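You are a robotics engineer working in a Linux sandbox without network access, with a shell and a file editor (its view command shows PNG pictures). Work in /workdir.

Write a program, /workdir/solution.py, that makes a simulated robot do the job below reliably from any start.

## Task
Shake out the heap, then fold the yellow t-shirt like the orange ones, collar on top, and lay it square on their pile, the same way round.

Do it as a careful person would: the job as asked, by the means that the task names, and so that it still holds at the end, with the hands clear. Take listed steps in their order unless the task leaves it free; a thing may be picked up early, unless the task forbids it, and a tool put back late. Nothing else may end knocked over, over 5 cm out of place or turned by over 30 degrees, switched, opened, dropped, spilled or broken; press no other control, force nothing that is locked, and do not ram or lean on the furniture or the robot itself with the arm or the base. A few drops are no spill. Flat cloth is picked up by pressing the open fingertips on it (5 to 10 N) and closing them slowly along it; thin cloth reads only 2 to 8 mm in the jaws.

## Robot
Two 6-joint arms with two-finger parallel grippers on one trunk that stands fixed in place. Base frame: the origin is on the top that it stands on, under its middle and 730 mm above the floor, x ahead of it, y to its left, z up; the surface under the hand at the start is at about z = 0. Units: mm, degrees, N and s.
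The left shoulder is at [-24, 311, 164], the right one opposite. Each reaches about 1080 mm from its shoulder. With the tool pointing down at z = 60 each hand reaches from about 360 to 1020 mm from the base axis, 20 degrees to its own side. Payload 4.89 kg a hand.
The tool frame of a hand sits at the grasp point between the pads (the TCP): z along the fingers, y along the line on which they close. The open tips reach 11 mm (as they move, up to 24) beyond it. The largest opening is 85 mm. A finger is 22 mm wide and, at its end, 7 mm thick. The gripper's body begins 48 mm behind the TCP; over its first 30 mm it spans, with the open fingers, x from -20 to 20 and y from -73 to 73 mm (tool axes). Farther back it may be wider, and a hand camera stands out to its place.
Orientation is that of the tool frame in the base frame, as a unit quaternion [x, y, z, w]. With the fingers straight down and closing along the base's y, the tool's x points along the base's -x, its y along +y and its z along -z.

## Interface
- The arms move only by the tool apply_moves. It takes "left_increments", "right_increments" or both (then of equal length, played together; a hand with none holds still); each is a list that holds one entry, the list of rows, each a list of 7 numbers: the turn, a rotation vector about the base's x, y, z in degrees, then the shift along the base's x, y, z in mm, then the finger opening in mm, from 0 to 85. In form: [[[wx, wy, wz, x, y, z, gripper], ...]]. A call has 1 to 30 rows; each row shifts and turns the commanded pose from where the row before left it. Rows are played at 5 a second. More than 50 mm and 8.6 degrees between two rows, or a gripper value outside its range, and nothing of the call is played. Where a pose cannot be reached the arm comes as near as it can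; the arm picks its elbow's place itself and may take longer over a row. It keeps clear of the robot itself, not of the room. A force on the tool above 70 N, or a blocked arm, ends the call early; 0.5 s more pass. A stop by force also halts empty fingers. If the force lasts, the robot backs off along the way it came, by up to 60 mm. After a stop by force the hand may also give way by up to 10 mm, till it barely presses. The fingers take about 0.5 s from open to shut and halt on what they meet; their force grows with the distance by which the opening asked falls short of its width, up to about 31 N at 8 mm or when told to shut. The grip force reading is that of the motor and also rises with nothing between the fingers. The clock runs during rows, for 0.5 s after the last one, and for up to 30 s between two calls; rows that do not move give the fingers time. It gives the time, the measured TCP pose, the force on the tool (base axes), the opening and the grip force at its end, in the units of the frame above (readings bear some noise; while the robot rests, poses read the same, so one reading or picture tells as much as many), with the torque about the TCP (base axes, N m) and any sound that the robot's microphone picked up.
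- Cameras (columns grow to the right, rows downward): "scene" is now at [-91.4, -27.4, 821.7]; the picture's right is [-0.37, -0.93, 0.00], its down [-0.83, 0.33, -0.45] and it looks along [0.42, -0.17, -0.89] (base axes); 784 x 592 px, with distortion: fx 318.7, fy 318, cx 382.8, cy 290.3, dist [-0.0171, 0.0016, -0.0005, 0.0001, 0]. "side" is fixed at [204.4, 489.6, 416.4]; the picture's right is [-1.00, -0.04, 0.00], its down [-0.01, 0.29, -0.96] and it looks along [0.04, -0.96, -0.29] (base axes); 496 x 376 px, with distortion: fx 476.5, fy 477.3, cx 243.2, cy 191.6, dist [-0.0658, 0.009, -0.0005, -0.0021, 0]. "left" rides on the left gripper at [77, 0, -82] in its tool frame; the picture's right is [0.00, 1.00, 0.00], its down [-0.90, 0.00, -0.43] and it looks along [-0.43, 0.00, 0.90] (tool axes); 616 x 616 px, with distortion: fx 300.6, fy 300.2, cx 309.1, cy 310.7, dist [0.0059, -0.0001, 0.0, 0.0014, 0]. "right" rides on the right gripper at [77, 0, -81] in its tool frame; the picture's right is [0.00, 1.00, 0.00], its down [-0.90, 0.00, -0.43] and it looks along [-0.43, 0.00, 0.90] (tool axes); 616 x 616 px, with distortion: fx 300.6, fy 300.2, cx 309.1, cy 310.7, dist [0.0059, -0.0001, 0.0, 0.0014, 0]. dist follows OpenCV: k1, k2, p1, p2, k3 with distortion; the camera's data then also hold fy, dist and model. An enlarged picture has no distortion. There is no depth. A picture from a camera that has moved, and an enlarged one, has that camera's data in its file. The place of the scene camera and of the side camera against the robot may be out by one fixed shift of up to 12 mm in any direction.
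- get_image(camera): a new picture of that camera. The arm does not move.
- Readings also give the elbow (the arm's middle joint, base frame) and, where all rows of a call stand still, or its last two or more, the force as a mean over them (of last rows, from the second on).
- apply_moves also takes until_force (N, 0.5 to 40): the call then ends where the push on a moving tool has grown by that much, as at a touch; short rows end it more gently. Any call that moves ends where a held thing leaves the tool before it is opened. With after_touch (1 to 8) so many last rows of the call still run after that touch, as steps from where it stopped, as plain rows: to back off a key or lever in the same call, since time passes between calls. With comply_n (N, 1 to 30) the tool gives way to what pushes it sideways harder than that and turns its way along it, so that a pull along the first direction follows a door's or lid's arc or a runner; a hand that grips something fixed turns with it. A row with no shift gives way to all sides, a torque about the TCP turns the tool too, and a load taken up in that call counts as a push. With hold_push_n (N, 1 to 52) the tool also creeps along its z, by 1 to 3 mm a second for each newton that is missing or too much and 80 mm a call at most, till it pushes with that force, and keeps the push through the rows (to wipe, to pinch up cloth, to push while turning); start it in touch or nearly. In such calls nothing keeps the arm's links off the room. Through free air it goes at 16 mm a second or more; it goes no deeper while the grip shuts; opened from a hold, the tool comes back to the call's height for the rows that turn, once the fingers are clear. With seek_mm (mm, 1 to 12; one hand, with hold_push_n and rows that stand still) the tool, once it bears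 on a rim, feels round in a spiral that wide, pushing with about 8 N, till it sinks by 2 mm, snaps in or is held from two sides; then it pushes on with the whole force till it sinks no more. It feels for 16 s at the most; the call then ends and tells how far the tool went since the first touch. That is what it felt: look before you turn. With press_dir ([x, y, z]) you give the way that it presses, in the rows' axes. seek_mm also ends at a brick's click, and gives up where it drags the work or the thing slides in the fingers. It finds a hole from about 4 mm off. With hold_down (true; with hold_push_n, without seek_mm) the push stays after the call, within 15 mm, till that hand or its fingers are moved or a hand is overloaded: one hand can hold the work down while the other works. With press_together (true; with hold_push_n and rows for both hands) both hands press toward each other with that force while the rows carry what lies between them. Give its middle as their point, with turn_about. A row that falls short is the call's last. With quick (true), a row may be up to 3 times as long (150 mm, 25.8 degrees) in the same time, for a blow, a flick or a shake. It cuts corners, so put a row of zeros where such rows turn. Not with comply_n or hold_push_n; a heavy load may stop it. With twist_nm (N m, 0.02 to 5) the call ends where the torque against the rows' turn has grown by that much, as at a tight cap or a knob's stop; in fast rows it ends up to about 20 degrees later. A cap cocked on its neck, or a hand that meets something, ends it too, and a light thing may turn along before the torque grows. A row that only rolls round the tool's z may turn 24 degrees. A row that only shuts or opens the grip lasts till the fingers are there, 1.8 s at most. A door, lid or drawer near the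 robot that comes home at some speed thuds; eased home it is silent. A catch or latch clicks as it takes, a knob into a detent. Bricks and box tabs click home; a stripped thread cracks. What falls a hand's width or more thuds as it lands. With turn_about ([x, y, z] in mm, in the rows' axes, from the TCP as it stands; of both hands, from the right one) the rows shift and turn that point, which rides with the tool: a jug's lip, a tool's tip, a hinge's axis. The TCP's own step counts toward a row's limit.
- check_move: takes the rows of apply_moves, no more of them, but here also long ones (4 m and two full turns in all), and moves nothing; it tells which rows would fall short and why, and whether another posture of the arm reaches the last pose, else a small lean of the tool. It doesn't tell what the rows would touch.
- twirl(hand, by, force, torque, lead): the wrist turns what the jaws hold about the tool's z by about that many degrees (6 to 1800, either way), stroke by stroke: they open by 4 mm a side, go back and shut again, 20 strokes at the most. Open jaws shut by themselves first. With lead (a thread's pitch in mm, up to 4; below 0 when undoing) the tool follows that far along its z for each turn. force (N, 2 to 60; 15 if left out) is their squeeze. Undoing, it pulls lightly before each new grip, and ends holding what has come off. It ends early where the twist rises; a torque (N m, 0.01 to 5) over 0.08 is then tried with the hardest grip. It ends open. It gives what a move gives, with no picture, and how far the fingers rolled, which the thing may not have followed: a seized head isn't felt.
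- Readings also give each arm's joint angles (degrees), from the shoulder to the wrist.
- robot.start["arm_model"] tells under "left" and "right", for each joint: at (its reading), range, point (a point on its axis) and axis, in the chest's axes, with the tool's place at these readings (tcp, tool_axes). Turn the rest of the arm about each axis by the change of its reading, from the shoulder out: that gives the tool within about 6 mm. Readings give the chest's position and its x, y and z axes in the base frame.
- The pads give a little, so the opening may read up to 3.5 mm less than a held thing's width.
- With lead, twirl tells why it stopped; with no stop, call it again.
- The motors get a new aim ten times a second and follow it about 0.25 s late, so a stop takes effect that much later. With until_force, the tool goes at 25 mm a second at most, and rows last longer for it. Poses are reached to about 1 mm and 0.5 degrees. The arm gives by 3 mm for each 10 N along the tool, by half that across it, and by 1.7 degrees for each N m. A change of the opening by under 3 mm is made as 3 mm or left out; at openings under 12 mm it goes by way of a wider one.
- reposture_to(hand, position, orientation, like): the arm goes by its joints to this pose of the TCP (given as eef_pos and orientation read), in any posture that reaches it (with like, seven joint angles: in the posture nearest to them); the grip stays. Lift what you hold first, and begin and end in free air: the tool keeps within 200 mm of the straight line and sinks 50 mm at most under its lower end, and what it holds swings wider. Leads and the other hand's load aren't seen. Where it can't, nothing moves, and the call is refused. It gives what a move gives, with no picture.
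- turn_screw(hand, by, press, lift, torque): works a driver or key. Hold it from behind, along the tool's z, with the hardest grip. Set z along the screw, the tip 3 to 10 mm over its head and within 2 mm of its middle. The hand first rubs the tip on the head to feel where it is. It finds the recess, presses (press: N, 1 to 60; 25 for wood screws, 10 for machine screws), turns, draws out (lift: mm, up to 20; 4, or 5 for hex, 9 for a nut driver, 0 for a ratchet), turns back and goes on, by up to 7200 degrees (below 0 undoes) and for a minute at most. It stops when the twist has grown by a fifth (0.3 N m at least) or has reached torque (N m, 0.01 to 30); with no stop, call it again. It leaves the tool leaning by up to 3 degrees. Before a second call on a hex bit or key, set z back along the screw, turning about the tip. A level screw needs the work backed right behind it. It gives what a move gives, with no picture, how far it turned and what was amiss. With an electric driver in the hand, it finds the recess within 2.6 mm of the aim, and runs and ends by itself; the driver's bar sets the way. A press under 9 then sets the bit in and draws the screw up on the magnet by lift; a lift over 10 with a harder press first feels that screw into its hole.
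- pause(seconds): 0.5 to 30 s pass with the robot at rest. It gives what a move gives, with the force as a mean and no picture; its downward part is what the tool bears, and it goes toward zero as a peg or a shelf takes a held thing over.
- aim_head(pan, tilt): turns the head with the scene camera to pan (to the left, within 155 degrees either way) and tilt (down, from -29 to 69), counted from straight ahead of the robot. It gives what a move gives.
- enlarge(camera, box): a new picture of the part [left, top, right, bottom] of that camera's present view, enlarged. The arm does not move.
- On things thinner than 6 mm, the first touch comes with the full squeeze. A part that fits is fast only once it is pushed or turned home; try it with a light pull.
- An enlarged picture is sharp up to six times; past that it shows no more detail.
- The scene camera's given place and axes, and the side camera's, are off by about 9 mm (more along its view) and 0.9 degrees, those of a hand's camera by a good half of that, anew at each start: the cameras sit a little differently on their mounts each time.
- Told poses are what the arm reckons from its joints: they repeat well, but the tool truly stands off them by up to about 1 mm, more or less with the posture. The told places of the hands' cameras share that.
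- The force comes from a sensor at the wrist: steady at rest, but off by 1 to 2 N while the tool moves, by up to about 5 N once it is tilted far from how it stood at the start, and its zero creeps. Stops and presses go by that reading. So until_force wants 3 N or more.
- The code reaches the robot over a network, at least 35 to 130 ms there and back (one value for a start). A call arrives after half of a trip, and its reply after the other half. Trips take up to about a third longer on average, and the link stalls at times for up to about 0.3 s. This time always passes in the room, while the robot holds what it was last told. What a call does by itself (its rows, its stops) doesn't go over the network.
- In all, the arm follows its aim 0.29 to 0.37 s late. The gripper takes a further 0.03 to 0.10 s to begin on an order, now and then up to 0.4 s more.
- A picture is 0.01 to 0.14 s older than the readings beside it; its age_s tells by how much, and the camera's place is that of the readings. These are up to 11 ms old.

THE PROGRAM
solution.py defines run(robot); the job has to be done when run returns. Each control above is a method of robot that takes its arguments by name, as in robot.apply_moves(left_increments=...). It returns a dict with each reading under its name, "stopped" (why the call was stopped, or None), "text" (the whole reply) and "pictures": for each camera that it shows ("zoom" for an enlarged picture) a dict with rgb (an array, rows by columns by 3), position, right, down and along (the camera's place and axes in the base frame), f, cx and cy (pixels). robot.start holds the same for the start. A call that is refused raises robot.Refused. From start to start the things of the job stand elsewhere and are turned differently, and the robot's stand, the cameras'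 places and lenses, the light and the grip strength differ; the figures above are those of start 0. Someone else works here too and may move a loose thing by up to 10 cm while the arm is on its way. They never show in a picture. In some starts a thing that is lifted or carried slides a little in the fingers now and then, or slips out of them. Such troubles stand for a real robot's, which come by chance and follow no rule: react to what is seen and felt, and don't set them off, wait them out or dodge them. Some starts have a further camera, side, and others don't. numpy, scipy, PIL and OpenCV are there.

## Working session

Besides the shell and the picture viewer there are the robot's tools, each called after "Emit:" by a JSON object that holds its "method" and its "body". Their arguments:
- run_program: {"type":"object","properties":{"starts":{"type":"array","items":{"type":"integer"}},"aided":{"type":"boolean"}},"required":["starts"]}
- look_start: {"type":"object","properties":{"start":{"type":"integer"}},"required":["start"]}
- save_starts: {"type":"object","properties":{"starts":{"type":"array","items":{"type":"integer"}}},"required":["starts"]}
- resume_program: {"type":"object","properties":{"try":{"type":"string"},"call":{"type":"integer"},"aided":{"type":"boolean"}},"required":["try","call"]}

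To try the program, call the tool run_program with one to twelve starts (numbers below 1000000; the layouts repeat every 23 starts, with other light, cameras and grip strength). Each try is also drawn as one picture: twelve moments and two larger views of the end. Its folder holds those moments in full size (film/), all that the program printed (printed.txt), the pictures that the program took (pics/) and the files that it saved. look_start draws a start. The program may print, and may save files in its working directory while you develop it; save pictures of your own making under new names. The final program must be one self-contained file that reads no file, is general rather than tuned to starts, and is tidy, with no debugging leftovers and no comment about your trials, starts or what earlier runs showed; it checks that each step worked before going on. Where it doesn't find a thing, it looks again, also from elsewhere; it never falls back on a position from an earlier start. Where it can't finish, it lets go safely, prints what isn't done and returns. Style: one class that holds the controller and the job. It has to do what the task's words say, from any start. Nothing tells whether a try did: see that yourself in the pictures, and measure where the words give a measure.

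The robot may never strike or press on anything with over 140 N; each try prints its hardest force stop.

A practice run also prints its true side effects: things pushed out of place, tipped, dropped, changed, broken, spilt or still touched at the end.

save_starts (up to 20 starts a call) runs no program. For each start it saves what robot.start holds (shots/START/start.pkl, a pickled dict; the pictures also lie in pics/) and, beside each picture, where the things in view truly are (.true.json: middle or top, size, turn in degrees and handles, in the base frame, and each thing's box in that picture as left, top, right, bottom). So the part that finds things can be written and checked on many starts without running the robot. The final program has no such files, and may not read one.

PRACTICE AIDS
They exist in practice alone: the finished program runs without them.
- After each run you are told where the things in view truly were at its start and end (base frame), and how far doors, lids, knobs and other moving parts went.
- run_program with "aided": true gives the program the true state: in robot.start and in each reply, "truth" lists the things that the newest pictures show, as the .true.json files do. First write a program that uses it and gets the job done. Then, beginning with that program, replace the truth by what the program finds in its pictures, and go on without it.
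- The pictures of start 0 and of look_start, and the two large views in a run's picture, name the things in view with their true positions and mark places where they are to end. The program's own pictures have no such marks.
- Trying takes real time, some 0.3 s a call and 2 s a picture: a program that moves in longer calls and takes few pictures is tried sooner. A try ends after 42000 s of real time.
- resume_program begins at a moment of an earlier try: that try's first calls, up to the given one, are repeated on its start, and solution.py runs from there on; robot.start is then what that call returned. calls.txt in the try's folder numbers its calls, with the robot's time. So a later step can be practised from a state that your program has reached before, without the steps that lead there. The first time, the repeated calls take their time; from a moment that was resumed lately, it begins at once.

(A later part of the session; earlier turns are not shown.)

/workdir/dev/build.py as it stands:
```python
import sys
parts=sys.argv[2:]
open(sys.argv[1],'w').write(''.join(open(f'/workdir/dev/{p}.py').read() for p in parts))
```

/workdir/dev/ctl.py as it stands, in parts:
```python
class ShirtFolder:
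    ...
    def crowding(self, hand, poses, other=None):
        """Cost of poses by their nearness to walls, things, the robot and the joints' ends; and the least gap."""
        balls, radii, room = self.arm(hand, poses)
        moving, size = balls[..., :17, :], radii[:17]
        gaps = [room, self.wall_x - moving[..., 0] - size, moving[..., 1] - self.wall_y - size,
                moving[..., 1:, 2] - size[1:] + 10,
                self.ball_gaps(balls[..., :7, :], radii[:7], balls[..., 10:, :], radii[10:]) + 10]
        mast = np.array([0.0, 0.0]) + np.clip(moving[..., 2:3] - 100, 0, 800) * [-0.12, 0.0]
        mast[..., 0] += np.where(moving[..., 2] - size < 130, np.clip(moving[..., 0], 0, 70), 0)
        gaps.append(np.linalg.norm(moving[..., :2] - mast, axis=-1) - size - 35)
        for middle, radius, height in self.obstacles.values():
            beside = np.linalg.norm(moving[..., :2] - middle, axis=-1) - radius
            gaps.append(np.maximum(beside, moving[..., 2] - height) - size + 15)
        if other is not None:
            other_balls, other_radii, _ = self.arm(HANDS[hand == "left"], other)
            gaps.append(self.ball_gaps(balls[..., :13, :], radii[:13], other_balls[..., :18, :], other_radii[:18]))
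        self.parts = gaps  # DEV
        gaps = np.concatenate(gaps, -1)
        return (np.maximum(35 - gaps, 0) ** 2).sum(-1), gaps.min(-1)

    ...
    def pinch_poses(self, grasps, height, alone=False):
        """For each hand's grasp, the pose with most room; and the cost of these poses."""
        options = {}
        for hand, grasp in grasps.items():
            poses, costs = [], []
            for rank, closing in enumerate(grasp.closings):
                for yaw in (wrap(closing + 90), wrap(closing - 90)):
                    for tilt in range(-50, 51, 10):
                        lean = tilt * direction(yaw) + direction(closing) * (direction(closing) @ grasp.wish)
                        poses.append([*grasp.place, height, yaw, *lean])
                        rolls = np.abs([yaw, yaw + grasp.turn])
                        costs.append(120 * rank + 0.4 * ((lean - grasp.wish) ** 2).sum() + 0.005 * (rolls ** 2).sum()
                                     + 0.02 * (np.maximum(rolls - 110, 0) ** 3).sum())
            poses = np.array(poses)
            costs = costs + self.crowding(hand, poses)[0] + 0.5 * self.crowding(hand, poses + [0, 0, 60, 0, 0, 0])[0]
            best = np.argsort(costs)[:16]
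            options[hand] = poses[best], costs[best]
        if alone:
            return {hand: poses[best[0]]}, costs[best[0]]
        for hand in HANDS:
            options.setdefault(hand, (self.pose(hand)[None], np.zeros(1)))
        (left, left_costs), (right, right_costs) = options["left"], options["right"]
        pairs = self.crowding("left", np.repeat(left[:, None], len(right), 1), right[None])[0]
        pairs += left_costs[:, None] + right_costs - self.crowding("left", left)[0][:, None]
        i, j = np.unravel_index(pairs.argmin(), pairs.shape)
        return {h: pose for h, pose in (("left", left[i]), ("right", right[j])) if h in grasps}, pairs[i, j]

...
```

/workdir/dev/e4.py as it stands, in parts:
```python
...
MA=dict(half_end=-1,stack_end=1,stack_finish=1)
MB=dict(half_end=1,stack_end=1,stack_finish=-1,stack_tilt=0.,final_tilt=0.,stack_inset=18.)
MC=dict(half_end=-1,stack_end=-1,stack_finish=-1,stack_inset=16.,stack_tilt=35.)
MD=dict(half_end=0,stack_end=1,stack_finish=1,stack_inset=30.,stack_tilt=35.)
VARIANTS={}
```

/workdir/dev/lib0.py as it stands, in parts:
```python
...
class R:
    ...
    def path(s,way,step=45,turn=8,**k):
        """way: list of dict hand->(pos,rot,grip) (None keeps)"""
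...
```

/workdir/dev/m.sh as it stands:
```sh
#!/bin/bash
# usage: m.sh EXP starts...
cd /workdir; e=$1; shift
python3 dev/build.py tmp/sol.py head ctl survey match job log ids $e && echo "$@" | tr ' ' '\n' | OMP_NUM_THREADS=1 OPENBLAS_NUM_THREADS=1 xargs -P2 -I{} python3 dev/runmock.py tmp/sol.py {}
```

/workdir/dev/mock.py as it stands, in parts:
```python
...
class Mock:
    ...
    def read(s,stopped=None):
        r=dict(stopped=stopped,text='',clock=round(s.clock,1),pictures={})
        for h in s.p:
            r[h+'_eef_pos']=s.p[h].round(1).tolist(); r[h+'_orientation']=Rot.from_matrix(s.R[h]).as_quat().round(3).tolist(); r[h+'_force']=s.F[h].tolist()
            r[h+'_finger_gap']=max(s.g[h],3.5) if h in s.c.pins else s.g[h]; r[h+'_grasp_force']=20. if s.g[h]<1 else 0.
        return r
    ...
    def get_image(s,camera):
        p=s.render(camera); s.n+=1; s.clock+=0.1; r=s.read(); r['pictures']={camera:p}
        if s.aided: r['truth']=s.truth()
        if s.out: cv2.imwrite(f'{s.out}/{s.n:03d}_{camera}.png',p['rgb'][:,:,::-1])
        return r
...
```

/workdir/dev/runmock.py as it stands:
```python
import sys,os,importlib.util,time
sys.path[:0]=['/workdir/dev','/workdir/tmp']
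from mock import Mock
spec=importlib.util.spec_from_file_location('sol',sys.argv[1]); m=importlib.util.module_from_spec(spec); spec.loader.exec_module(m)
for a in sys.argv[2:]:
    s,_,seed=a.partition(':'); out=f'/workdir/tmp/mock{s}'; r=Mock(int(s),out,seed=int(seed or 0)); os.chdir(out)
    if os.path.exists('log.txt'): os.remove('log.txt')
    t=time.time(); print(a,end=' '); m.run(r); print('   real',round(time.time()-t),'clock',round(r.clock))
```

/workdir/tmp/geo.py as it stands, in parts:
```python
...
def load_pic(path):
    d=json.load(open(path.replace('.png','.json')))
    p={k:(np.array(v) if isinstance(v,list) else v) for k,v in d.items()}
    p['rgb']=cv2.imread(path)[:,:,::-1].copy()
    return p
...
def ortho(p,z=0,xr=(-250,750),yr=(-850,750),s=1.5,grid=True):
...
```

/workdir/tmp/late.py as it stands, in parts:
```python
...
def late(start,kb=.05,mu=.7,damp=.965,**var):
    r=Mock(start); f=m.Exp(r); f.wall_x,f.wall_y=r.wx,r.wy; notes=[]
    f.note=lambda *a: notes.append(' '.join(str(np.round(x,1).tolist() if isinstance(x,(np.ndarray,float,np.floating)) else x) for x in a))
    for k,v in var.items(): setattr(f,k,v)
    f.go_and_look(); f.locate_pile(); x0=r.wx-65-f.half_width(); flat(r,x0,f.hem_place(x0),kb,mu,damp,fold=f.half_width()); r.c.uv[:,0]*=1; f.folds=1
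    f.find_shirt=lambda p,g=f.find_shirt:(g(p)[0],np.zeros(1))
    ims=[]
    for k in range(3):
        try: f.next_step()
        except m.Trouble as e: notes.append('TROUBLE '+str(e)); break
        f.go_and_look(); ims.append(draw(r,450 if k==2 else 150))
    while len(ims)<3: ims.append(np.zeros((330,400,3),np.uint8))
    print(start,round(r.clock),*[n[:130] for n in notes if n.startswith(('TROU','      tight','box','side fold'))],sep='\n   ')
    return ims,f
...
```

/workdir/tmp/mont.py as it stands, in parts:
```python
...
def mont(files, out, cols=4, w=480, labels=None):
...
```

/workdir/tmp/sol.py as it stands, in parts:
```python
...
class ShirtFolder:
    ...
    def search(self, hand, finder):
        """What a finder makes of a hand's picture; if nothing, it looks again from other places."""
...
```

View /workdir/tmp/m1.png

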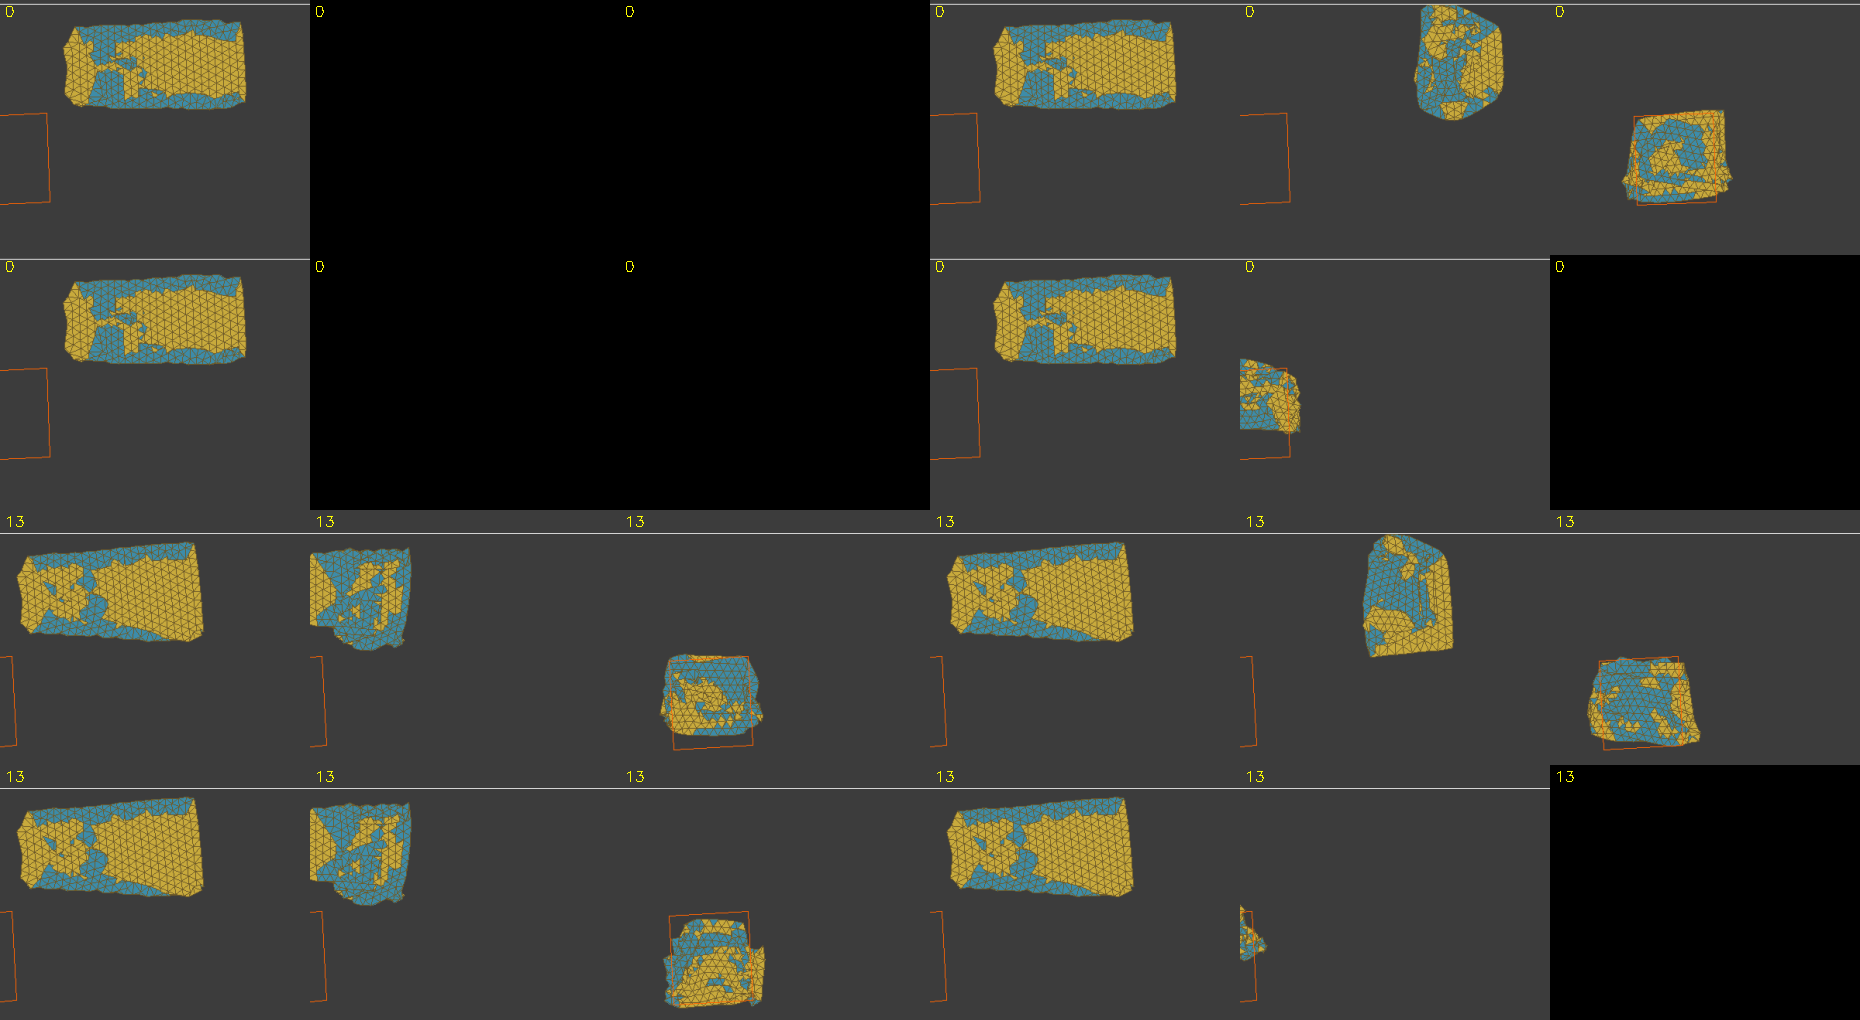

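```bash
cd /workdir && python3 - <<'EOF'
s=open('dev/ctl.py').read()
s=s.replace("return (np.maximum(35 - gaps, 0) ** 2).sum(-1), gaps.min(-1)","return (np.maximum(35 - gaps, 0) ** 2 + 10 * np.maximum(5 - gaps, 0) ** 2).sum(-1), gaps.min(-1)")
s=s.replace("best = np.argsort(costs)[:16]","best = np.argsort(costs)[:32]")
open('dev/ctl.py','w').write(s)
EOF
python3 dev/build.py tmp/sol.py head ctl survey match job log ids e4 && cd tmp && sed -i 's/try: f.next_step()/try: done=f.next_step()/; s/f.go_and_look(); ims.append(draw(r,450 if k==2 else 150))/f.go_and_look(); ims.append(draw(r,450 if done else 150))\n        if done: break/' late.py && time python3 late.py "[dict(box_tolerance=90,**v) for v in (m.MA,m.MB,m.MC,m.MD)]" 0 22 19 2>&1 | cut -c1-150 | grep -v "side fold\|box"
```

```text
/workdir/dev/mock.py:147: RuntimeWarning: invalid value encountered in cast
  U=(project(p,c.x)*8).astype(np.int32); ok=((c.x-p['position'])@p['along']>30)[c.T].all(1); m=c.uv[c.T].mean(1)
0
   37
         tight left -2 arm (4, 2) row 8 of 9 [583, -463, 26, -44, 53, -16, 40]
         tight right -2 arm (2, 4) row 8 of 9 [414, -467, 10, 92, -1, 20, 40]
         tight left -18 mast 14 row 0 of 12 [583, -463, 2, -43, 53, -16, 0]
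         tight right -3 arm (2, 4) row 0 of 12 [415, -467, 2, 91, -1, 20, 0]
0
   38
0
   36
         tight left -2 arm (4, 2) row 8 of 9 [583, -463, 26, -44, 53, -16, 40]
         tight right -2 arm (2, 4) row 8 of 9 [414, -467, 10, 92, -1, 20, 40]
         tight left -18 mast 14 row 0 of 12 [583, -463, 2, -43, 53, -16, 0]
         tight right -3 arm (2, 4) row 0 of 12 [415, -467, 2, 91, -1, 20, 0]
0
   28
22
   37
         tight left 4 joint 0 row 7 of 9 [583, -386, 35, -44, 32, 4, 40]
22
   49
22
   37
         tight left 4 joint 0 row 7 of 9 [583, -386, 35, -44, 32, 4, 40]
22
   28
19
   28
         tight left 3 other heap 3 row 2 of 8 [529, 63, 66, -45, 20, -30, 34]
   TROUBLE the right hand holds no cloth
19
   38
   TROUBLE the left hand holds no cloth
19
   36
         tight left 3 other heap 3 row 2 of 8 [529, 63, 66, -45, 20, -30, 34]
19
   28
real	0m45.421s
user	0m44.603s
sys	0m1.151s
```

```bash
cd /workdir && python3 - <<'EOF'
s=open('dev/e4.py').read()
s=s.replace("VARIANTS={}","""SLOW=dict(side_path=((540,545,1,dict(speed=300)),(540,530,1,dict(rows=5)),(135,250,0.75,dict(speed=190))))
VARIANTS={0:MB,2:MD,5:dict(MB,half_opening=28.,**SLOW),7:dict(MD,**SLOW),12:dict(MB,stack_closing=(0,),**SLOW),3:MA,6:MC,9:dict(MA,stack_closing=(0,),stack_tilt=0.,stack_inset=14.),
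          22:dict(MC,**SLOW),13:MB,19:MD,8:dict(MC,half_opening=28.)}
for _v in VARIANTS: VARIANTS[_v]=dict(VARIANTS[_v],box_tolerance=75.,time_limit=165.)""")
open('dev/e4.py','w').write(s)
EOF
time dev/m.sh e4 0 9 2>&1 | tail; grep -h "==\|TROUBLE\|Error" tmp/mock0/log.txt | head -40; python3 dev/build.py solution.py head ctl survey match job log ids e4
```

```text
/workdir/dev/mock.py:147: RuntimeWarning: invalid value encountered in cast
  U=(project(p,c.x)*8).astype(np.int32); ok=((c.x-p['position'])@p['along']>30)[c.T].all(1); m=c.uv[c.T].mean(1)
/workdir/dev/mock.py:147: RuntimeWarning: invalid value encountered in cast
  U=(project(p,c.x)*8).astype(np.int32); ok=((c.x-p['position'])@p['along']>30)[c.T].all(1); m=c.uv[c.T].mean(1)
0 done 1 170.9
   real 24 clock 171
9 done 0 192.6
   real 26 clock 193
== take_by_ends 2.1
== lay_flat 20.9
== take_by_ends 27.3
== lay_flat 47.0
== lay_by_side 61.6
== take_by_ends 70.8
== lay_flat 89.6
== lay_by_side 103.8
== lay_by_side 120.2
== take_by_ends 128.4
== lay_flat 147.4
== lay_by_side 161.6
real	0m26.737s
user	0m49.233s
sys	0m1.394s
```

Emit:
{"method": "run_program", "body": {"starts": [0,2,3,5,6,7,8,9,12,13,19,22]}}

```text
start 0: the program ran to its end; ended at 181 s after 74 calls; force stops 0; side effects: none; picture: runs/008_start0/film.png
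truly, at the start (base frame, mm): yellow t-shirt middle [283.0, -137.0, 35.0], its own corners (two of the hem, then the upper outer ends) [[288.0, -56.0, 2.0], [306.0, -132.0, 1.0], [185.0, -153.0, 1.0], [356.0, -76.0, 3.0]], the middle of its top edge [230.0, -228.0, 2.0], 17% lying open; folded orange t-shirt middle [248.0, 127.0, 37.0], turned -88.0 degrees; folded orange t-shirt middle [246.0, 119.0, 16.0], turned -90.0 degrees; laundry board middle [247.0, 120.0, 3.0], turned -89.0 degrees
truly, at the end (base frame, mm): yellow t-shirt middle [475.0, -250.0, 12.0], its own corners (two of the hem, then the upper outer ends) [[544.0, -65.0, 13.0], [474.0, -185.0, 2.0], [220.0, -250.0, 7.0], [562.0, -424.0, 29.0]], the middle of its top edge [433.0, -404.0, 2.0], 53% lying open; folded orange t-shirt middle [248.0, 127.0, 37.0], turned -88.0 degrees; folded orange t-shirt middle [246.0, 119.0, 16.0], turned -90.0 degrees
done 0 180.7

start 2: the program ran to its end; ended at 180 s after 74 calls; force stops 0; side effects: none; picture: runs/008_start2/film.png
truly, at the start (base frame, mm): yellow t-shirt middle [263.0, -119.0, 35.0], its own corners (two of the hem, then the upper outer ends) [[259.0, -200.0, 2.0], [240.0, -124.0, 1.0], [361.0, -102.0, 1.0], [190.0, -180.0, 3.0]], the middle of its top edge [316.0, -28.0, 1.0], 17% lying open; folded orange t-shirt middle [274.0, 109.0, 37.0], turned -88.0 degrees; folded orange t-shirt middle [272.0, 102.0, 16.0], turned -90.0 degrees; laundry board middle [273.0, 103.0, 3.0], turned -89.0 degrees; blue shorts middle [502.0, 333.0, 33.0], its own corners (two of the hem, then the upper outer ends) [[554.0, 324.0, 1.0], [549.0, 441.0, 1.0], [441.0, 456.0, 3.0], [414.0, 306.0, 3.0]], the middle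 of its top edge [485.0, 411.0, 1.0], 18% lying open
truly, at the end (base frame, mm): yellow t-shirt middle [470.0, -251.0, 7.0], its own corners (two of the hem, then the upper outer ends) [[441.0, -289.0, 2.0], [561.0, -544.0, 11.0], [252.0, -361.0, 10.0], [608.0, -2.0, 7.0]], the middle of its top edge [349.0, -104.0, 2.0], 66% lying open; folded orange t-shirt middle [274.0, 109.0, 37.0], turned -88.0 degrees; folded orange t-shirt middle [272.0, 102.0, 16.0], turned -90.0 degrees
done 0 179.5

start 3: the program ran to its end; ended at 191 s after 82 calls; force stops 0; side effects: none; picture: runs/008_start3/film.png
truly, at the start (base frame, mm): yellow t-shirt middle [263.0, -119.0, 35.0], its own corners (two of the hem, then the upper outer ends) [[259.0, -200.0, 2.0], [240.0, -124.0, 1.0], [361.0, -102.0, 1.0], [190.0, -180.0, 3.0]], the middle of its top edge [316.0, -28.0, 2.0], 17% lying open; folded orange t-shirt middle [232.0, 190.0, 37.0], turned -90.0 degrees; folded orange t-shirt middle [230.0, 181.0, 16.0], turned -92.0 degrees; laundry board middle [231.0, 183.0, 3.0], turned -91.0 degrees
truly, at the end (base frame, mm): yellow t-shirt middle [498.0, -259.0, 6.0], its own corners (two of the hem, then the upper outer ends) [[578.0, 45.0, 5.0], [385.0, -226.0, 16.0], [567.0, -511.0, 17.0], [286.0, -151.0, 1.0]], the middle of its top edge [398.0, -415.0, 4.0], 59% lying open; folded orange t-shirt middle [232.0, 190.0, 37.0], turned -90.0 degrees; folded orange t-shirt middle [230.0, 181.0, 16.0], turned -92.0 degrees
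done 0 191.1

start 5: the program ran to its end; ended at 186 s after 73 calls; force stops 0; side effects: none; picture: runs/008_start5/film.png
truly, at the start (base frame, mm): yellow t-shirt middle [283.0, -137.0, 35.0], its own corners (two of the hem, then the upper outer ends) [[288.0, -56.0, 2.0], [306.0, -132.0, 1.0], [185.0, -153.0, 1.0], [356.0, -76.0, 3.0]], the middle of its top edge [230.0, -228.0, 2.0], 17% lying open; folded orange t-shirt middle [241.0, 142.0, 37.0], turned -82.0 degrees; folded orange t-shirt middle [243.0, 139.0, 16.0], turned -85.0 degrees; laundry board middle [241.0, 135.0, 3.0], turned -84.0 degrees; blue shorts middle [502.0, 333.0, 33.0], its own corners (two of the hem, then the upper outer ends) [[554.0, 324.0, 1.0], [549.0, 441.0, 1.0], [441.0, 456.0, 3.0], [414.0, 306.0, 3.0]], the middle of its top edge [485.0, 411.0, 1.0], 18% lying open
truly, at the end (base frame, mm): yellow t-shirt middle [447.0, -235.0, 8.0], its own corners (two of the hem, then the upper outer ends) [[550.0, -446.0, 25.0], [372.0, -488.0, 2.0], [180.0, -161.0, 7.0], [566.0, -61.0, 8.0]], the middle of its top edge [439.0, -45.0, 2.0], 74% lying open; folded orange t-shirt middle [241.0, 142.0, 37.0], turned -82.0 degrees; folded orange t-shirt middle [243.0, 139.0, 16.0], turned -85.0 degrees
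done 0 185.6

start 6: the program ran to its end; ended at 171 s after 73 calls; force stops 0; side effects: none; picture: runs/008_start6/film.png
truly, at the start (base frame, mm): yellow t-shirt middle [283.0, -137.0, 35.0], its own corners (two of the hem, then the upper outer ends) [[288.0, -56.0, 2.0], [306.0, -132.0, 1.0], [185.0, -153.0, 1.0], [356.0, -76.0, 3.0]], the middle of its top edge [230.0, -228.0, 2.0], 17% lying open
truly, at the end (base frame, mm): yellow t-shirt middle [553.0, -215.0, 12.0], its own corners (two of the hem, then the upper outer ends) [[390.0, -194.0, 11.0], [571.0, 62.0, 15.0], [597.0, -20.0, 19.0], [556.0, -504.0, 12.0]], the middle of its top edge [495.0, -275.0, 9.0], 35% lying open; folded orange t-shirt middle [193.0, 220.0, 37.0], turned -90.0 degrees
done 0 171.0

start 7: the program ran to its end; ended at 185 s after 74 calls; force stops 0; side effects: none; picture: runs/008_start7/film.png
truly, at the start (base frame, mm): yellow t-shirt middle [263.0, -119.0, 35.0], its own corners (two of the hem, then the upper outer ends) [[259.0, -200.0, 2.0], [240.0, -124.0, 1.0], [361.0, -102.0, 1.0], [190.0, -180.0, 3.0]], the middle of its top edge [316.0, -28.0, 2.0], 17% lying open
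truly, at the end (base frame, mm): yellow t-shirt middle [493.0, -221.0, 6.0], its own corners (two of the hem, then the upper outer ends) [[566.0, -499.0, 8.0], [396.0, -271.0, 7.0], [560.0, 51.0, 23.0], [299.0, -364.0, 8.0]], the middle of its top edge [372.0, -88.0, 2.0], 59% lying open; folded orange t-shirt middle [207.0, 169.0, 37.0], turned -87.0 degrees; folded orange t-shirt middle [206.0, 163.0, 16.0], turned -90.0 degrees
done 0 184.7

start 8: the program ran to its end; ended at 178 s after 69 calls; force stops 0; side effects: none; picture: runs/008_start8/film.png
truly, at the start (base frame, mm): yellow t-shirt middle [263.0, -119.0, 35.0], its own corners (two of the hem, then the upper outer ends) [[259.0, -200.0, 2.0], [240.0, -124.0, 1.0], [361.0, -102.0, 1.0], [190.0, -180.0, 3.0]], the middle of its top edge [316.0, -28.0, 2.0], 17% lying open; blue shorts middle [502.0, 333.0, 33.0], its own corners (two of the hem, then the upper outer ends) [[554.0, 324.0, 1.0], [549.0, 441.0, 1.0], [441.0, 456.0, 3.0], [414.0, 306.0, 3.0]], the middle of its top edge [485.0, 411.0, 1.0], 18% lying open; folded orange t-shirt middle [230.0, 216.0, 37.0], turned -94.0 degrees
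truly, at the end (base frame, mm): yellow t-shirt middle [454.0, -263.0, 11.0], its own corners (two of the hem, then the upper outer ends) [[561.0, -70.0, 31.0], [418.0, -32.0, 9.0], [240.0, -298.0, 1.0], [565.0, -421.0, 25.0]], the middle of its top edge [448.0, -404.0, 2.0], 59% lying open; folded orange t-shirt middle [230.0, 216.0, 37.0], turned -94.0 degrees; folded orange t-shirt middle [227.0, 204.0, 16.0], turned -97.0 degrees
done 0 177.6

start 9: the program ran to its end; ended at 181 s after 79 calls; force stops 0; side effects: none; picture: runs/008_start9/film.png
truly, at the start (base frame, mm): yellow t-shirt middle [283.0, -137.0, 35.0], its own corners (two of the hem, then the upper outer ends) [[288.0, -56.0, 2.0], [306.0, -132.0, 1.0], [185.0, -153.0, 1.0], [356.0, -76.0, 3.0]], the middle of its top edge [230.0, -228.0, 2.0], 17% lying open
truly, at the end (base frame, mm): yellow t-shirt middle [490.0, -106.0, 10.0], its own corners (two of the hem, then the upper outer ends) [[528.0, -353.0, 4.0], [440.0, -315.0, 2.0], [286.0, 22.0, 2.0], [415.0, -37.0, 8.0]], the middle of its top edge [527.0, 14.0, 2.0], 52% lying open; folded orange t-shirt middle [226.0, 205.0, 37.0], turned -75.0 degrees; folded orange t-shirt middle [229.0, 204.0, 16.0], turned -78.0 degrees
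done 1 181.0

start 12: the program ran to its end; ended at 189 s after 72 calls; force stops 0; side effects: none; picture: runs/008_start12/film.png
truly, at the start (base frame, mm): yellow t-shirt middle [283.0, -137.0, 35.0], its own corners (two of the hem, then the upper outer ends) [[288.0, -56.0, 2.0], [306.0, -132.0, 1.0], [185.0, -153.0, 1.0], [356.0, -76.0, 3.0]], the middle of its top edge [230.0, -228.0, 2.0], 17% lying open
truly, at the end (base frame, mm): yellow t-shirt middle [500.0, -255.0, 8.0], its own corners (two of the hem, then the upper outer ends) [[352.0, -329.0, 6.0], [559.0, -518.0, 11.0], [313.0, -338.0, 4.0], [523.0, -23.0, 2.0]], the middle of its top edge [435.0, -92.0, 2.0], 52% lying open; folded orange t-shirt middle [237.0, 152.0, 37.0], turned -88.0 degrees; folded orange t-shirt middle [235.0, 144.0, 16.0], turned -91.0 degrees
done 0 188.8

start 13: the program ran to its end; ended at 167 s after 112 calls; force stops 0; side effects: none; picture: runs/008_start13/film.png
truly, at the start (base frame, mm): yellow t-shirt middle [233.0, -87.0, 35.0], its own corners (two of the hem, then the upper outer ends) [[238.0, -6.0, 2.0], [256.0, -82.0, 1.0], [135.0, -104.0, 1.0], [306.0, -26.0, 3.0]], the middle of its top edge [180.0, -178.0, 2.0], 17% lying open
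truly, at the end (base frame, mm): yellow t-shirt middle [421.0, -116.0, 10.0], its own corners (two of the hem, then the upper outer ends) [[508.0, -375.0, 8.0], [371.0, -185.0, 16.0], [193.0, -21.0, 7.0], [388.0, -47.0, 11.0]], the middle of its top edge [455.0, 82.0, 2.0], 51% lying open; folded orange t-shirt middle [147.0, 211.0, 37.0], turned -86.0 degrees; folded orange t-shirt middle [148.0, 206.0, 16.0], turned -88.0 degrees; laundry board middle [147.0, 204.0, 3.0], turned -87.0 degrees
FAIL 166.9 Trouble('a move ended early: out of reach')

start 19: the program ran to its end; ended at 167 s after 102 calls; force stops 0; side effects: none; picture: runs/008_start19/film.png
truly, at the start (base frame, mm): yellow t-shirt middle [233.0, -187.0, 35.0], its own corners (two of the hem, then the upper outer ends) [[238.0, -106.0, 2.0], [256.0, -182.0, 1.0], [135.0, -204.0, 1.0], [306.0, -126.0, 3.0]], the middle of its top edge [180.0, -278.0, 2.0], 17% lying open; blue shorts middle [452.0, 283.0, 33.0], its own corners (two of the hem, then the upper outer ends) [[504.0, 274.0, 1.0], [499.0, 391.0, 1.0], [391.0, 406.0, 3.0], [364.0, 256.0, 3.0]], the middle of its top edge [435.0, 361.0, 1.0], 18% lying open
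truly, at the end (base frame, mm): yellow t-shirt middle [454.0, -122.0, 9.0], its own corners (two of the hem, then the upper outer ends) [[469.0, -351.0, 15.0], [430.0, -330.0, 4.0], [247.0, 13.0, 5.0], [387.0, -13.0, 5.0]], the middle of its top edge [518.0, 73.0, 2.0], 53% lying open; folded orange t-shirt middle [146.0, 212.0, 37.0], turned -86.0 degrees; folded orange t-shirt middle [146.0, 206.0, 16.0], turned -89.0 degrees; laundry board middle [145.0, 206.0, 3.0], turned -88.0 degrees; blue shorts middle [452.0, 283.0, 33.0], its own corners (two of the hem, then the upper outer ends) [[504.0, 274.0, 1.0], [499.0, 391.0, 1.0], [391.0, 406.0, 3.0], [364.0, 256.0, 3.0]], the middle of its top edge [435.0, 361.0, 1.0], 18% lying open
FAIL 167.2 Trouble('a move ended early: out of reach')

start 22: the program ran to its end; ended at 193 s after 78 calls; force stops 0; side effects: none; picture: runs/008_start22/film.png
truly, at the start (base frame, mm): yellow t-shirt middle [283.0, -87.0, 35.0], its own corners (two of the hem, then the upper outer ends) [[288.0, -6.0, 2.0], [306.0, -82.0, 1.0], [185.0, -103.0, 1.0], [356.0, -26.0, 3.0]], the middle of its top edge [230.0, -178.0, 2.0], 17% lying open; blue shorts middle [502.0, 383.0, 33.0], its own corners (two of the hem, then the upper outer ends) [[554.0, 374.0, 1.0], [549.0, 491.0, 1.0], [441.0, 506.0, 3.0], [414.0, 356.0, 3.0]], the middle of its top edge [485.0, 461.0, 1.0], 18% lying open; folded orange t-shirt middle [219.0, 180.0, 37.0], turned -81.0 degrees
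truly, at the end (base frame, mm): yellow t-shirt middle [474.0, -183.0, 7.0], its own corners (two of the hem, then the upper outer ends) [[402.0, -131.0, 2.0], [556.0, 73.0, 4.0], [270.0, -40.0, 5.0], [593.0, -453.0, 9.0]], the middle of its top edge [351.0, -314.0, 2.0], 61% lying open; folded orange t-shirt middle [219.0, 180.0, 37.0], turned -81.0 degrees; folded orange t-shirt middle [222.0, 178.0, 16.0], turned -83.0 degrees
done 0 192.8
```

```bash
cd /workdir; for k in 0 2 3 5 6 7 8 9 12 13 19 22; do echo "--- $k"; grep -h "^==\|TROUBLE\|^span\|^pair\|side fold\|^box\|^trailing" runs/008_start$k/log.txt | sed 's/== //; s/trailing.*\] /tr /; s/pair None/-/' | cut -c1-70 | tr '\n' ';' | cut -c1-1100; echo; done
```

```text
--- 0
-;take_by_ends 2.5;TROUBLE a move ended early: stopped in row 4 (right hand): the held th;set_down 15.0;-;take_by_ends 17.1;tr 409.3;span 451.47;lay_flat 45.9;-;take_by_ends 54.0;tr 491.23;span 519.08;lay_flat 80.6;-;take_by_ends 87.5;tr 459.29;span 467.95;lay_flat 115.5;-;take_by_ends 123.7;tr 526.7;span 572.6;lay_flat 155.1;pair ('hem', 'sleeve');span 353.78;lay_flat 173.4;

--- 2
-;take_by_ends 2.9;tr 303.4;tr 488.86;span 523.77;lay_flat 43.8;-;take_by_ends 52.0;tr 532.42;span 543.83;lay_flat 77.7;-;take_by_ends 84.9;tr 528.18;span 571.64;lay_flat 115.1;pair ('sleeve', 'hem');span 401.83;lay_flat 133.8;-;take_by_ends 142.5;tr 507.14;span 580.94;lay_flat 172.5;

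--- 3
-;take_by_ends 2.8;tr 371.99;tr 460.86;span 535.42;lay_flat 50.9;pair ('hem', 'sleeve');span 396.34;lay_flat 70.1;-;take_by_ends 78.9;tr 551.25;span 564.5;lay_flat 104.1;pair ('sleeve', 'sleeve');span 518.18;lay_flat 128.3;pair ('sleeve', 'hem');span 372.37;lay_by_side 147.8;side fold 65.96 -1.68 15.99 [-41.76, -36.33] 0 0.28 0;-;take_by_ends 158.3;tr 533.02;span 570.66;lay_flat 183.4;

--- 5
-;take_by_ends 2.9;tr 433.92;span 500.03;lay_flat 32.1;-;take_by_ends 39.7;tr 473.96;span 511.97;lay_flat 68.5;-;take_by_ends 75.8;tr 40.8;TROUBLE the right hand holds no cloth;set_down 95.9;-;take_by_ends 98.4;tr 530.65;span 585.28;lay_flat 129.6;pair ('sleeve', 'sleeve');span 521.16;lay_flat 154.2;pair ('sleeve', 'hem');span 390.35;lay_flat 178.2;

--- 6
-;take_by_ends 3.5;tr 416.82;span 454.08;lay_flat 31.8;-;take_by_ends 39.3;tr 426.84;span 468.55;lay_flat 63.5;-;take_by_ends 72.1;tr 508.96;span 548.87;lay_flat 98.5;pair ('sleeve', 'hem');span 376.3;lay_by_side 121.2;side fold 89.2 -9.75 43.83 [-43.33, -11.83] 0 0.51 0;-;take_by_ends 132.8;tr 508.77;span 556.55;lay_flat 163.6;

--- 7
-;take_by_ends 3.8;tr 370.94;tr 426.17;span 457.18;lay_flat 54.4;pair ('hem', 'sleeve');span 398.42;lay_flat 72.8;-;take_by_ends 81.4;tr 454.95;span 506.29;lay_flat 111.4;-;take_by_ends 119.1;tr 480.03;span 508.83;lay_flat 144.0;-;take_by_ends 151.3;tr 453.75;span 580.73;lay_flat 177.1;

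--- 8
-;take_by_ends 3.0;tr 374.89;tr 411.53;span 484.22;lay_flat 52.3;-;take_by_ends 60.3;tr 524.65;span 552.62;lay_flat 89.9;pair ('sleeve', 'hem');span 389.65;lay_flat 112.8;-;take_by_ends 120.4;tr 519.02;span 555.21;lay_flat 146.1;pair ('hem', 'sleeve');span 355.54;lay_flat 170.3;

--- 9
-;take_by_ends 2.9;tr 454.94;span 518.38;lay_flat 27.9;pair ('sleeve', 'sleeve');span 508.6;lay_flat 52.7;-;take_by_ends 60.7;tr 523.82;span 566.53;lay_flat 86.8;pair ('sleeve', 'hem');span 398.45;lay_flat 111.7;-;take_by_ends 119.7;tr 513.13;span 533.5;lay_flat 145.1;pair ('sleeve', 'hem');span 349.2;lay_by_side 168.5;

--- 12
-;take_by_ends 2.8;TROUBLE a move ended early: stopped in row 4 (right hand): the held th;set_down 14.8;-;take_by_ends 16.9;tr 389.6;tr 436.35;span 464.42;lay_flat 64.2;-;take_by_ends 72.1;tr 469.21;span 545.02;lay_flat 108.9;pair ('sleeve', 'hem');span 381.05;lay_by_side 129.3;-;take_by_ends 144.3;tr 503.45;span 544.17;lay_flat 180.7;

--- 13
-;take_by_ends 2.8;tr 440.5;span 498.61;lay_flat 27.9;pair ('sleeve', 'sleeve');span 577.03;lay_flat 53.3;pair ('sleeve', 'hem');span 381.56;lay_by_side 73.3;TROUBLE a move ended early: out of reach;set_down 82.3;TROUBLE a move ended early: out of reach;set_down 83.9;TROUBLE a move ended early: out of reach;set_down 85.0;TROUBLE a move ended early: out of reach;set_down 86.2;TROUBLE a move ended early: out of reach;set_down 87.4;TROUBLE a move ended early: out of reach;set_down 88.5;TROUBLE a move ended early: out of reach;set_down 89.7;TROUBLE a move ended early: out of reach;set_down 90.9;TROUBLE a move ended early: out of reach;set_down 92.0;TROUBLE a move ended early: out of reach;set_down 93.2;TROUBLE a move ended early: out of reach;set_down 94.4;TROUBLE a move ended early: out of reach;set_down 95.5;TROUBLE a move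 ended early: out of reach;set_down 96.7;TROUBLE a move ended early: out of reach;set_down 98.1;TROUBLE a move ended early: out of reach;set_down 99.3;TROUBLE a move ended early: out of reach;set_down 100.5;TROUBLE a move ended early: out of reach;set_down 101.6;TROUB

--- 19
-;take_by_ends 2.9;tr 426.54;span 486.17;lay_flat 36.0;TROUBLE a move ended early: out of reach;set_down 38.6;lay_flat 38.6;TROUBLE in set_down a move ended early: out of reach;-;take_by_ends 42.5;tr 528.87;span 569.89;lay_flat 71.8;pair ('sleeve', 'hem');span 345.5;lay_by_side 91.7;TROUBLE a move ended early: out of reach;set_down 101.6;TROUBLE a move ended early: out of reach;set_down 103.2;TROUBLE a move ended early: out of reach;set_down 104.3;TROUBLE a move ended early: out of reach;set_down 105.5;TROUBLE a move ended early: out of reach;set_down 106.7;TROUBLE a move ended early: out of reach;set_down 107.8;TROUBLE a move ended early: out of reach;set_down 109.0;TROUBLE a move ended early: out of reach;set_down 110.2;TROUBLE a move ended early: out of reach;set_down 111.3;TROUBLE a move ended early: out of reach;set_down 112.5;TROUBLE a move ended early: out of reach;set_down 113.6;TROUBLE a move ended early: out of reach;set_down 114.8;TROUBLE a move ended early: out of reach;set_down 115.9;TROUBLE a move ended early: out of reach;set_down 117.1;TROUBLE a move ended early: out 

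--- 22
-;take_by_ends 2.9;tr 472.47;span 494.21;lay_flat 26.4;pair ('hem', 'sleeve');span 391.88;lay_flat 44.9;-;take_by_ends 52.9;tr 460.21;span 491.09;lay_flat 82.0;-;take_by_ends 89.0;tr 519.28;span 554.73;lay_flat 118.1;pair ('hem', 'hem');span 325.3;lay_flat 136.3;-;take_by_ends 144.6;tr 479.62;span 549.38;lay_flat 185.8;
```

```bash
cd /workdir
cat tmp/geo.py tmp/mont.py; sed -n 1,75p runs/008_start0/log.txt | cut -c1-170 | sed 's/left joints.*//; s/right joints.*//'
```

```text
import numpy as np, cv2, pickle, json
def load_pic(path):
    d=json.load(open(path.replace('.png','.json')))
    p={k:(np.array(v) if isinstance(v,list) else v) for k,v in d.items()}
    p['rgb']=cv2.imread(path)[:,:,::-1].copy()
    return p
def project(p,P):
    P=np.asarray(P,float)-p['position']
    z=P@p['along']; x=P@p['right']/z; y=P@p['down']/z
    if 'dist' in p:
        k1,k2,p1,p2,k3=p['dist']; r2=x*x+y*y
        g=1+k1*r2+k2*r2*r2+k3*r2**3
        x,y=x*g+2*p1*x*y+p2*(r2+2*x*x), y*g+p1*(r2+2*y*y)+2*p2*x*y
    u=p['f']*x+p['cx']; v=p.get('fy',p['f'])*y+p['cy']
    u=np.where(z>1,u,-1e4)
    return np.stack([u,v],-1)
def ray(p,uv):
    uv=np.asarray(uv,float).reshape(-1,1,2)
    K=np.array([[p['f'],0,p['cx']],[0,p.get('fy',p['f']),p['cy']],[0,0,1]])
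    n=cv2.undistortPoints(uv,K,np.array(p.get('dist',np.zeros(5)),float)).reshape(-1,2)
    return n[:,:1]*p['right']+n[:,1:]*p['down']+p['along']
def onplane(p,uv,z=0):
    d=ray(p,uv); t=(z-p['position'][2])/d[:,2]
    return p['position']+d*t[:,None]
def ortho(p,z=0,xr=(-250,750),yr=(-850,750),s=1.5,grid=True):
    xs=np.arange(xr[1],xr[0],-s); ys=np.arange(yr[1],yr[0],-s)
    Y,X=np.meshgrid(ys,xs)
    uv=project(p,np.stack([X,Y,np.full_like(X,z)],-1)).astype(np.float32)
    im=cv2.remap(p['rgb'][:,:,::-1],uv[...,0],uv[...,1],cv2.INTER_LINEAR)
    if grid:
        o=im.copy()
        for x in range(-1000,1000,100):
            r=int((xr[1]-x)/s); cv2.line(o,(0,r),(im.shape[1],r),(255,255,255),1); cv2.putText(im,str(x),(2,r-2),0,0.4,(0,255,255),1)
        for y in range(-1000,1000,100):
            c=int((yr[1]-y)/s); cv2.line(o,(c,0),(c,im.shape[0]),(255,255,255),1); cv2.putText(im,str(y),(c+2,im.shape[0]-4),0,0.4,(0,255,255),1)
        im=cv2.addWeighted(im,0.8,o,0.2,0)
    return im
import sys, cv2, numpy as np
def mont(files, out, cols=4, w=480, labels=None):
    ims=[]
    for i,f in enumerate(files):
        im=cv2.imread(f) if isinstance(f,str) else f
        h=int(im.shape[0]*w/im.shape[1]); im=cv2.resize(im,(w,h),interpolation=cv2.INTER_AREA)
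        cv2.putText(im,str(labels[i]) if labels else (f[-28:] if isinstance(f,str) else str(i)),(4,16),0,0.5,(0,255,255),1)
        ims.append(im)
    H=max(i.shape[0] for i in ims)
    ims=[np.pad(i,((0,H-i.shape[0]),(0,0),(0,0))) for i in ims]
    while len(ims)%cols: ims.append(np.zeros_like(ims[0]))
    cv2.imwrite(out,np.vstack([np.hstack(ims[i:i+cols]) for i in range(0,len(ims),cols)]))
if __name__=='__main__':
    mont(sys.argv[4:],sys.argv[1],int(sys.argv[2]),int(sys.argv[3]))
START 0
#1 t=1.2 real=4 aim_head [] {'pan': -20, 'tilt': 55}  
#2 t=2.5 real=4 apply_moves [2] {}  
      left [300, 192, 430, 0, 0, 0] F [-0.1, 0.9, 0.2] gap 85.1
      right [395, -228, 450, 0, 0, 0] F [0.0, -0.8, 0.1] gap 85.1
#3 t=None real=2 get_image [] {'camera': 'left'}  
pile [240.31, 119.95] 1.41 [220.0, 199.91]
#4 t=None real=2 get_image [] {'camera': 'right'}  
match 234 [-78.0, -88.0] -30.2 {('sleeve', -1): ([358.0, -28.0], 0.64)}
pair None
== take_by_ends 2.5
pinch {'right': [230.0, -215.0]}
#5 t=4.8 real=40 apply_moves [6] {}  
      right [231, -214, 4, 57, 0, 0] F [-0.5, 0.1, 3.1] gap 40.3
#6 t=13.3 real=673 apply_moves [11] {'hold_push_n': 7.0}  
      right [231, -214, 5, 57, 0, 0] F [-0.8, 0.5, 6.7] gap 7.6
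#7 t=15.0 real=73 apply_moves [30] {} STOP stopped in row 4 (right hand): the held thing left the tool; the commanded pose is now the measured one 
      left [316, 382, 431, 0, 0, 0] F [-0.1, 0.1, 0.1] gap 85.1
      right [284, -205, 277, 57, 0, 0] F [0.3, 0.0, -0.1] gap 0.0
TROUBLE a move ended early: stopped in row 4 (right hand): the held thing left the tool; the commanded pose is now the measured one
== set_down 15.0
#8 t=17.1 real=48 apply_moves [6] {}  
      left [300, 193, 430, 0, 0, 0] F [-0.1, 0.9, 0.2] gap 85.1
      right [395, -228, 450, 0, 0, 0] F [-0.1, 0.1, 0.2] gap 85.1
#9 t=None real=2 get_image [] {'camera': 'right'}  
match 256 [-78.0, -95.0] -29.4 {('sleeve', -1): ([358.0, -28.0], 0.7)}
pair None
== take_by_ends 17.1
pinch {'right': [230.0, -228.0]}
#10 t=19.5 real=29 apply_moves [7] {}  
      right [230, -229, 2, 63, 0, 0] F [0.1, 0.2, 1.6] gap 40.3
#11 t=23.4 real=223 apply_moves [11] {'hold_push_n': 7.0}  
      right [232, -227, 3, 63, 0, 0] F [-0.3, -1.8, 6.7] gap 4.3
#12 t=30.8 real=414 apply_moves [30] {}  
      left [416, -48, 400, 0, 0, 0] F [0.4, 0.5, -0.4] gap 85.1
      right [510, -528, 30, 63, 20, -8] F [-0.1, 1.2, -0.8] gap 4.0
#13 t=None real=8 get_image [] {'camera': 'left'}  
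trailing [560.0, -122.0] [0.41, 0.91] 409.3
pinch {'left': [553.0, -138.0]}
#14 t=32.8 real=106 apply_moves [6] {}  
      left [553, -139, 3, 66, 0, 0] F [0.2, 0.5, 1.2] gap 40.3
#15 t=41.4 real=454 apply_moves [11] {'hold_push_n': 7.0}  
      left [554, -139, 3, 66, 0, 0] F [-0.9, 1.7, 6.4] gap 7.3
#16 t=43.1 real=92 apply_moves [5] {}  
      left [395, -38, 419, 72, 0, 0] F [-0.5, 0.2, -0.5] gap 6.9
      right [395, -415, 420, 69, 20, -10] F [-0.3, 0.4, -1.7] gap 4.0
#17 t=45.9 real=144 apply_moves [20] {'until_force': 3.5} STOP stopped in row 11 (right hand): the force on the tool changed by as much as was asked; the commanded pose n
      left [395, 5, 420, 72, 0, 0] F [0.2, -1.9, -1.0] gap 6.9
      right [396, -459, 420, 69, 20, -10] F [0.3, 2.9, -1.5] gap 4.0
#18 t=None real=5 get_image [] {'camera': 'scene'}  
#19 t=None real=5 get_image [] {'camera': 'side'}  
span 451.47
== lay_flat 45.9
#20 t=51.4 real=454 apply_moves [18] {}  
      left [566, -12, 21, 72, 7, 0] F [-0.5, -0.6, -0.2] gap 6.9
      right [566, -463, 23, 69, 7, -20] F [-0.2, 0.3, -0.5] gap 4.0
#21 t=54.0 real=106 apply_moves [7] {}  
      left [300, 193, 430, 0, 0, 0] F [0.1, 0.8, 0.3] gap 85.1
      right [396, -229, 449, 0, 1, 0] F [-0.1, -0.1, 0.0] gap 85.1
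#22 t=None real=2 get_image [] {'camera': 'right'}  
match 344 [822.0, -90.0] -161.0 {('sleeve', -1): ([580.0, -466.0], 0.89)}
pair None
== take_by_ends 54.0
pinch {'right': [487.0, -424.0]}
#23 t=57.0 real=137 apply_moves [6] {}  
      right [487, -423, 3, 33, -1, 0] F [0.6, -0.5, 0.4] gap 40.3
#24 t=60.5 real=266 apply_moves [11] {'hold_push_n': 7.0}  
      right [488, -424, 2, 33, -1, 0] F [-1.4, 0.2, 8.1] gap 4.0
#25 t=67.8 real=300 apply_moves [30] {}  
      left [416, -48, 400, 0, 0, 0] F [-0.5, 1.3, -0.4] gap 85.1
      right [510, -493, 50, 34, 20, -2] F [-0.4, 1.1, -1.0] gap 3.6
#26 t=68.8 real=35 apply_moves [1] {}  
      left [416, -48, 400, 0, 0, 0] F [-0.4, 1.2, -0.1] gap 85.1
      right [510, -527, 30, 34, 20, -8] F [0.3, 0.9, -1.3] gap 3.6
#27 t=None real=4 get_image [] {'camera': 'left'}  
```

```bash
cd /workdir && cat > tmp/looks.py <<'EOF'
import sys,re,glob,os,numpy as np,cv2
sys.path.insert(0,'/workdir/tmp')
from geo import *; from mont import mont
def events(d):
    """(call no, camera, picture file, following notes)"""
    L=open(d+'/log.txt').read().split('\n'); ev=[]; files=sorted(glob.glob(d+'/pics/*.png')); files=[f for f in files if not os.path.basename(f).startswith('000')]
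    k=0;t=0
    for i,l in enumerate(L):
        m=re.match(r'#(\d+) t=([\d.]+)',l)
        if m: t=float(m.group(2))
        m=re.match(r"#(\d+) .*get_image.*'camera': '(\w+)'",l)
        if m:
            notes=[]
            for x in L[i+1:]:
                if x.startswith('#'): break
                notes.append(x)
            ev.append(dict(n=int(m.group(1)),cam=m.group(2),file=files[k] if k<len(files) else None,notes=notes,t=t)); k+=1
    return ev
def view(e,xr=(80,680),yr=(-680,200),z=4):
    im=ortho(load_pic(e['file']),z,xr,yr,1.6)
    for x in e['notes']:
        if x.startswith('pinch'):
            for h,p in eval(x[6:]).items(): cv2.circle(im,(int((yr[1]-p[1])/1.6),int((xr[1]-p[0])/1.6)),7,(0,0,255) if h=='right' else (255,0,0),2)
    return im
if __name__=='__main__':
    run=sys.argv[1]; kind=sys.argv[2]; ims=[];lab=[]
    for s in sys.argv[3:]:
        for e in events(f'/workdir/runs/{run}_start{s}'):
            n=' '.join(e['notes'])
            if e['file'] and (('L' in kind and re.search('match|box',n)) or ('T' in kind and 'trailing' in n)):
                ims.append(view(e)); m=re.search(r'match (\d+)',n); lab.append(f"{s} t{e['t']:.0f} "+(m.group(1) if m else 'tr'))
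    mont(ims,'/workdir/tmp/m1.png',5,390,lab)
EOF
ls runs/008_start0/pics | grep png | head -12 | tr '\n' ' '; python3 tmp/looks.py 008 LT 0 2
```

```text
000_left.png 000_right.png 000_scene.png 000_side.png 003_left.png 004_right.png 010_right.png 016_left.png 022_scene.png 023_side.png 027_right.png 034_left.png 
```

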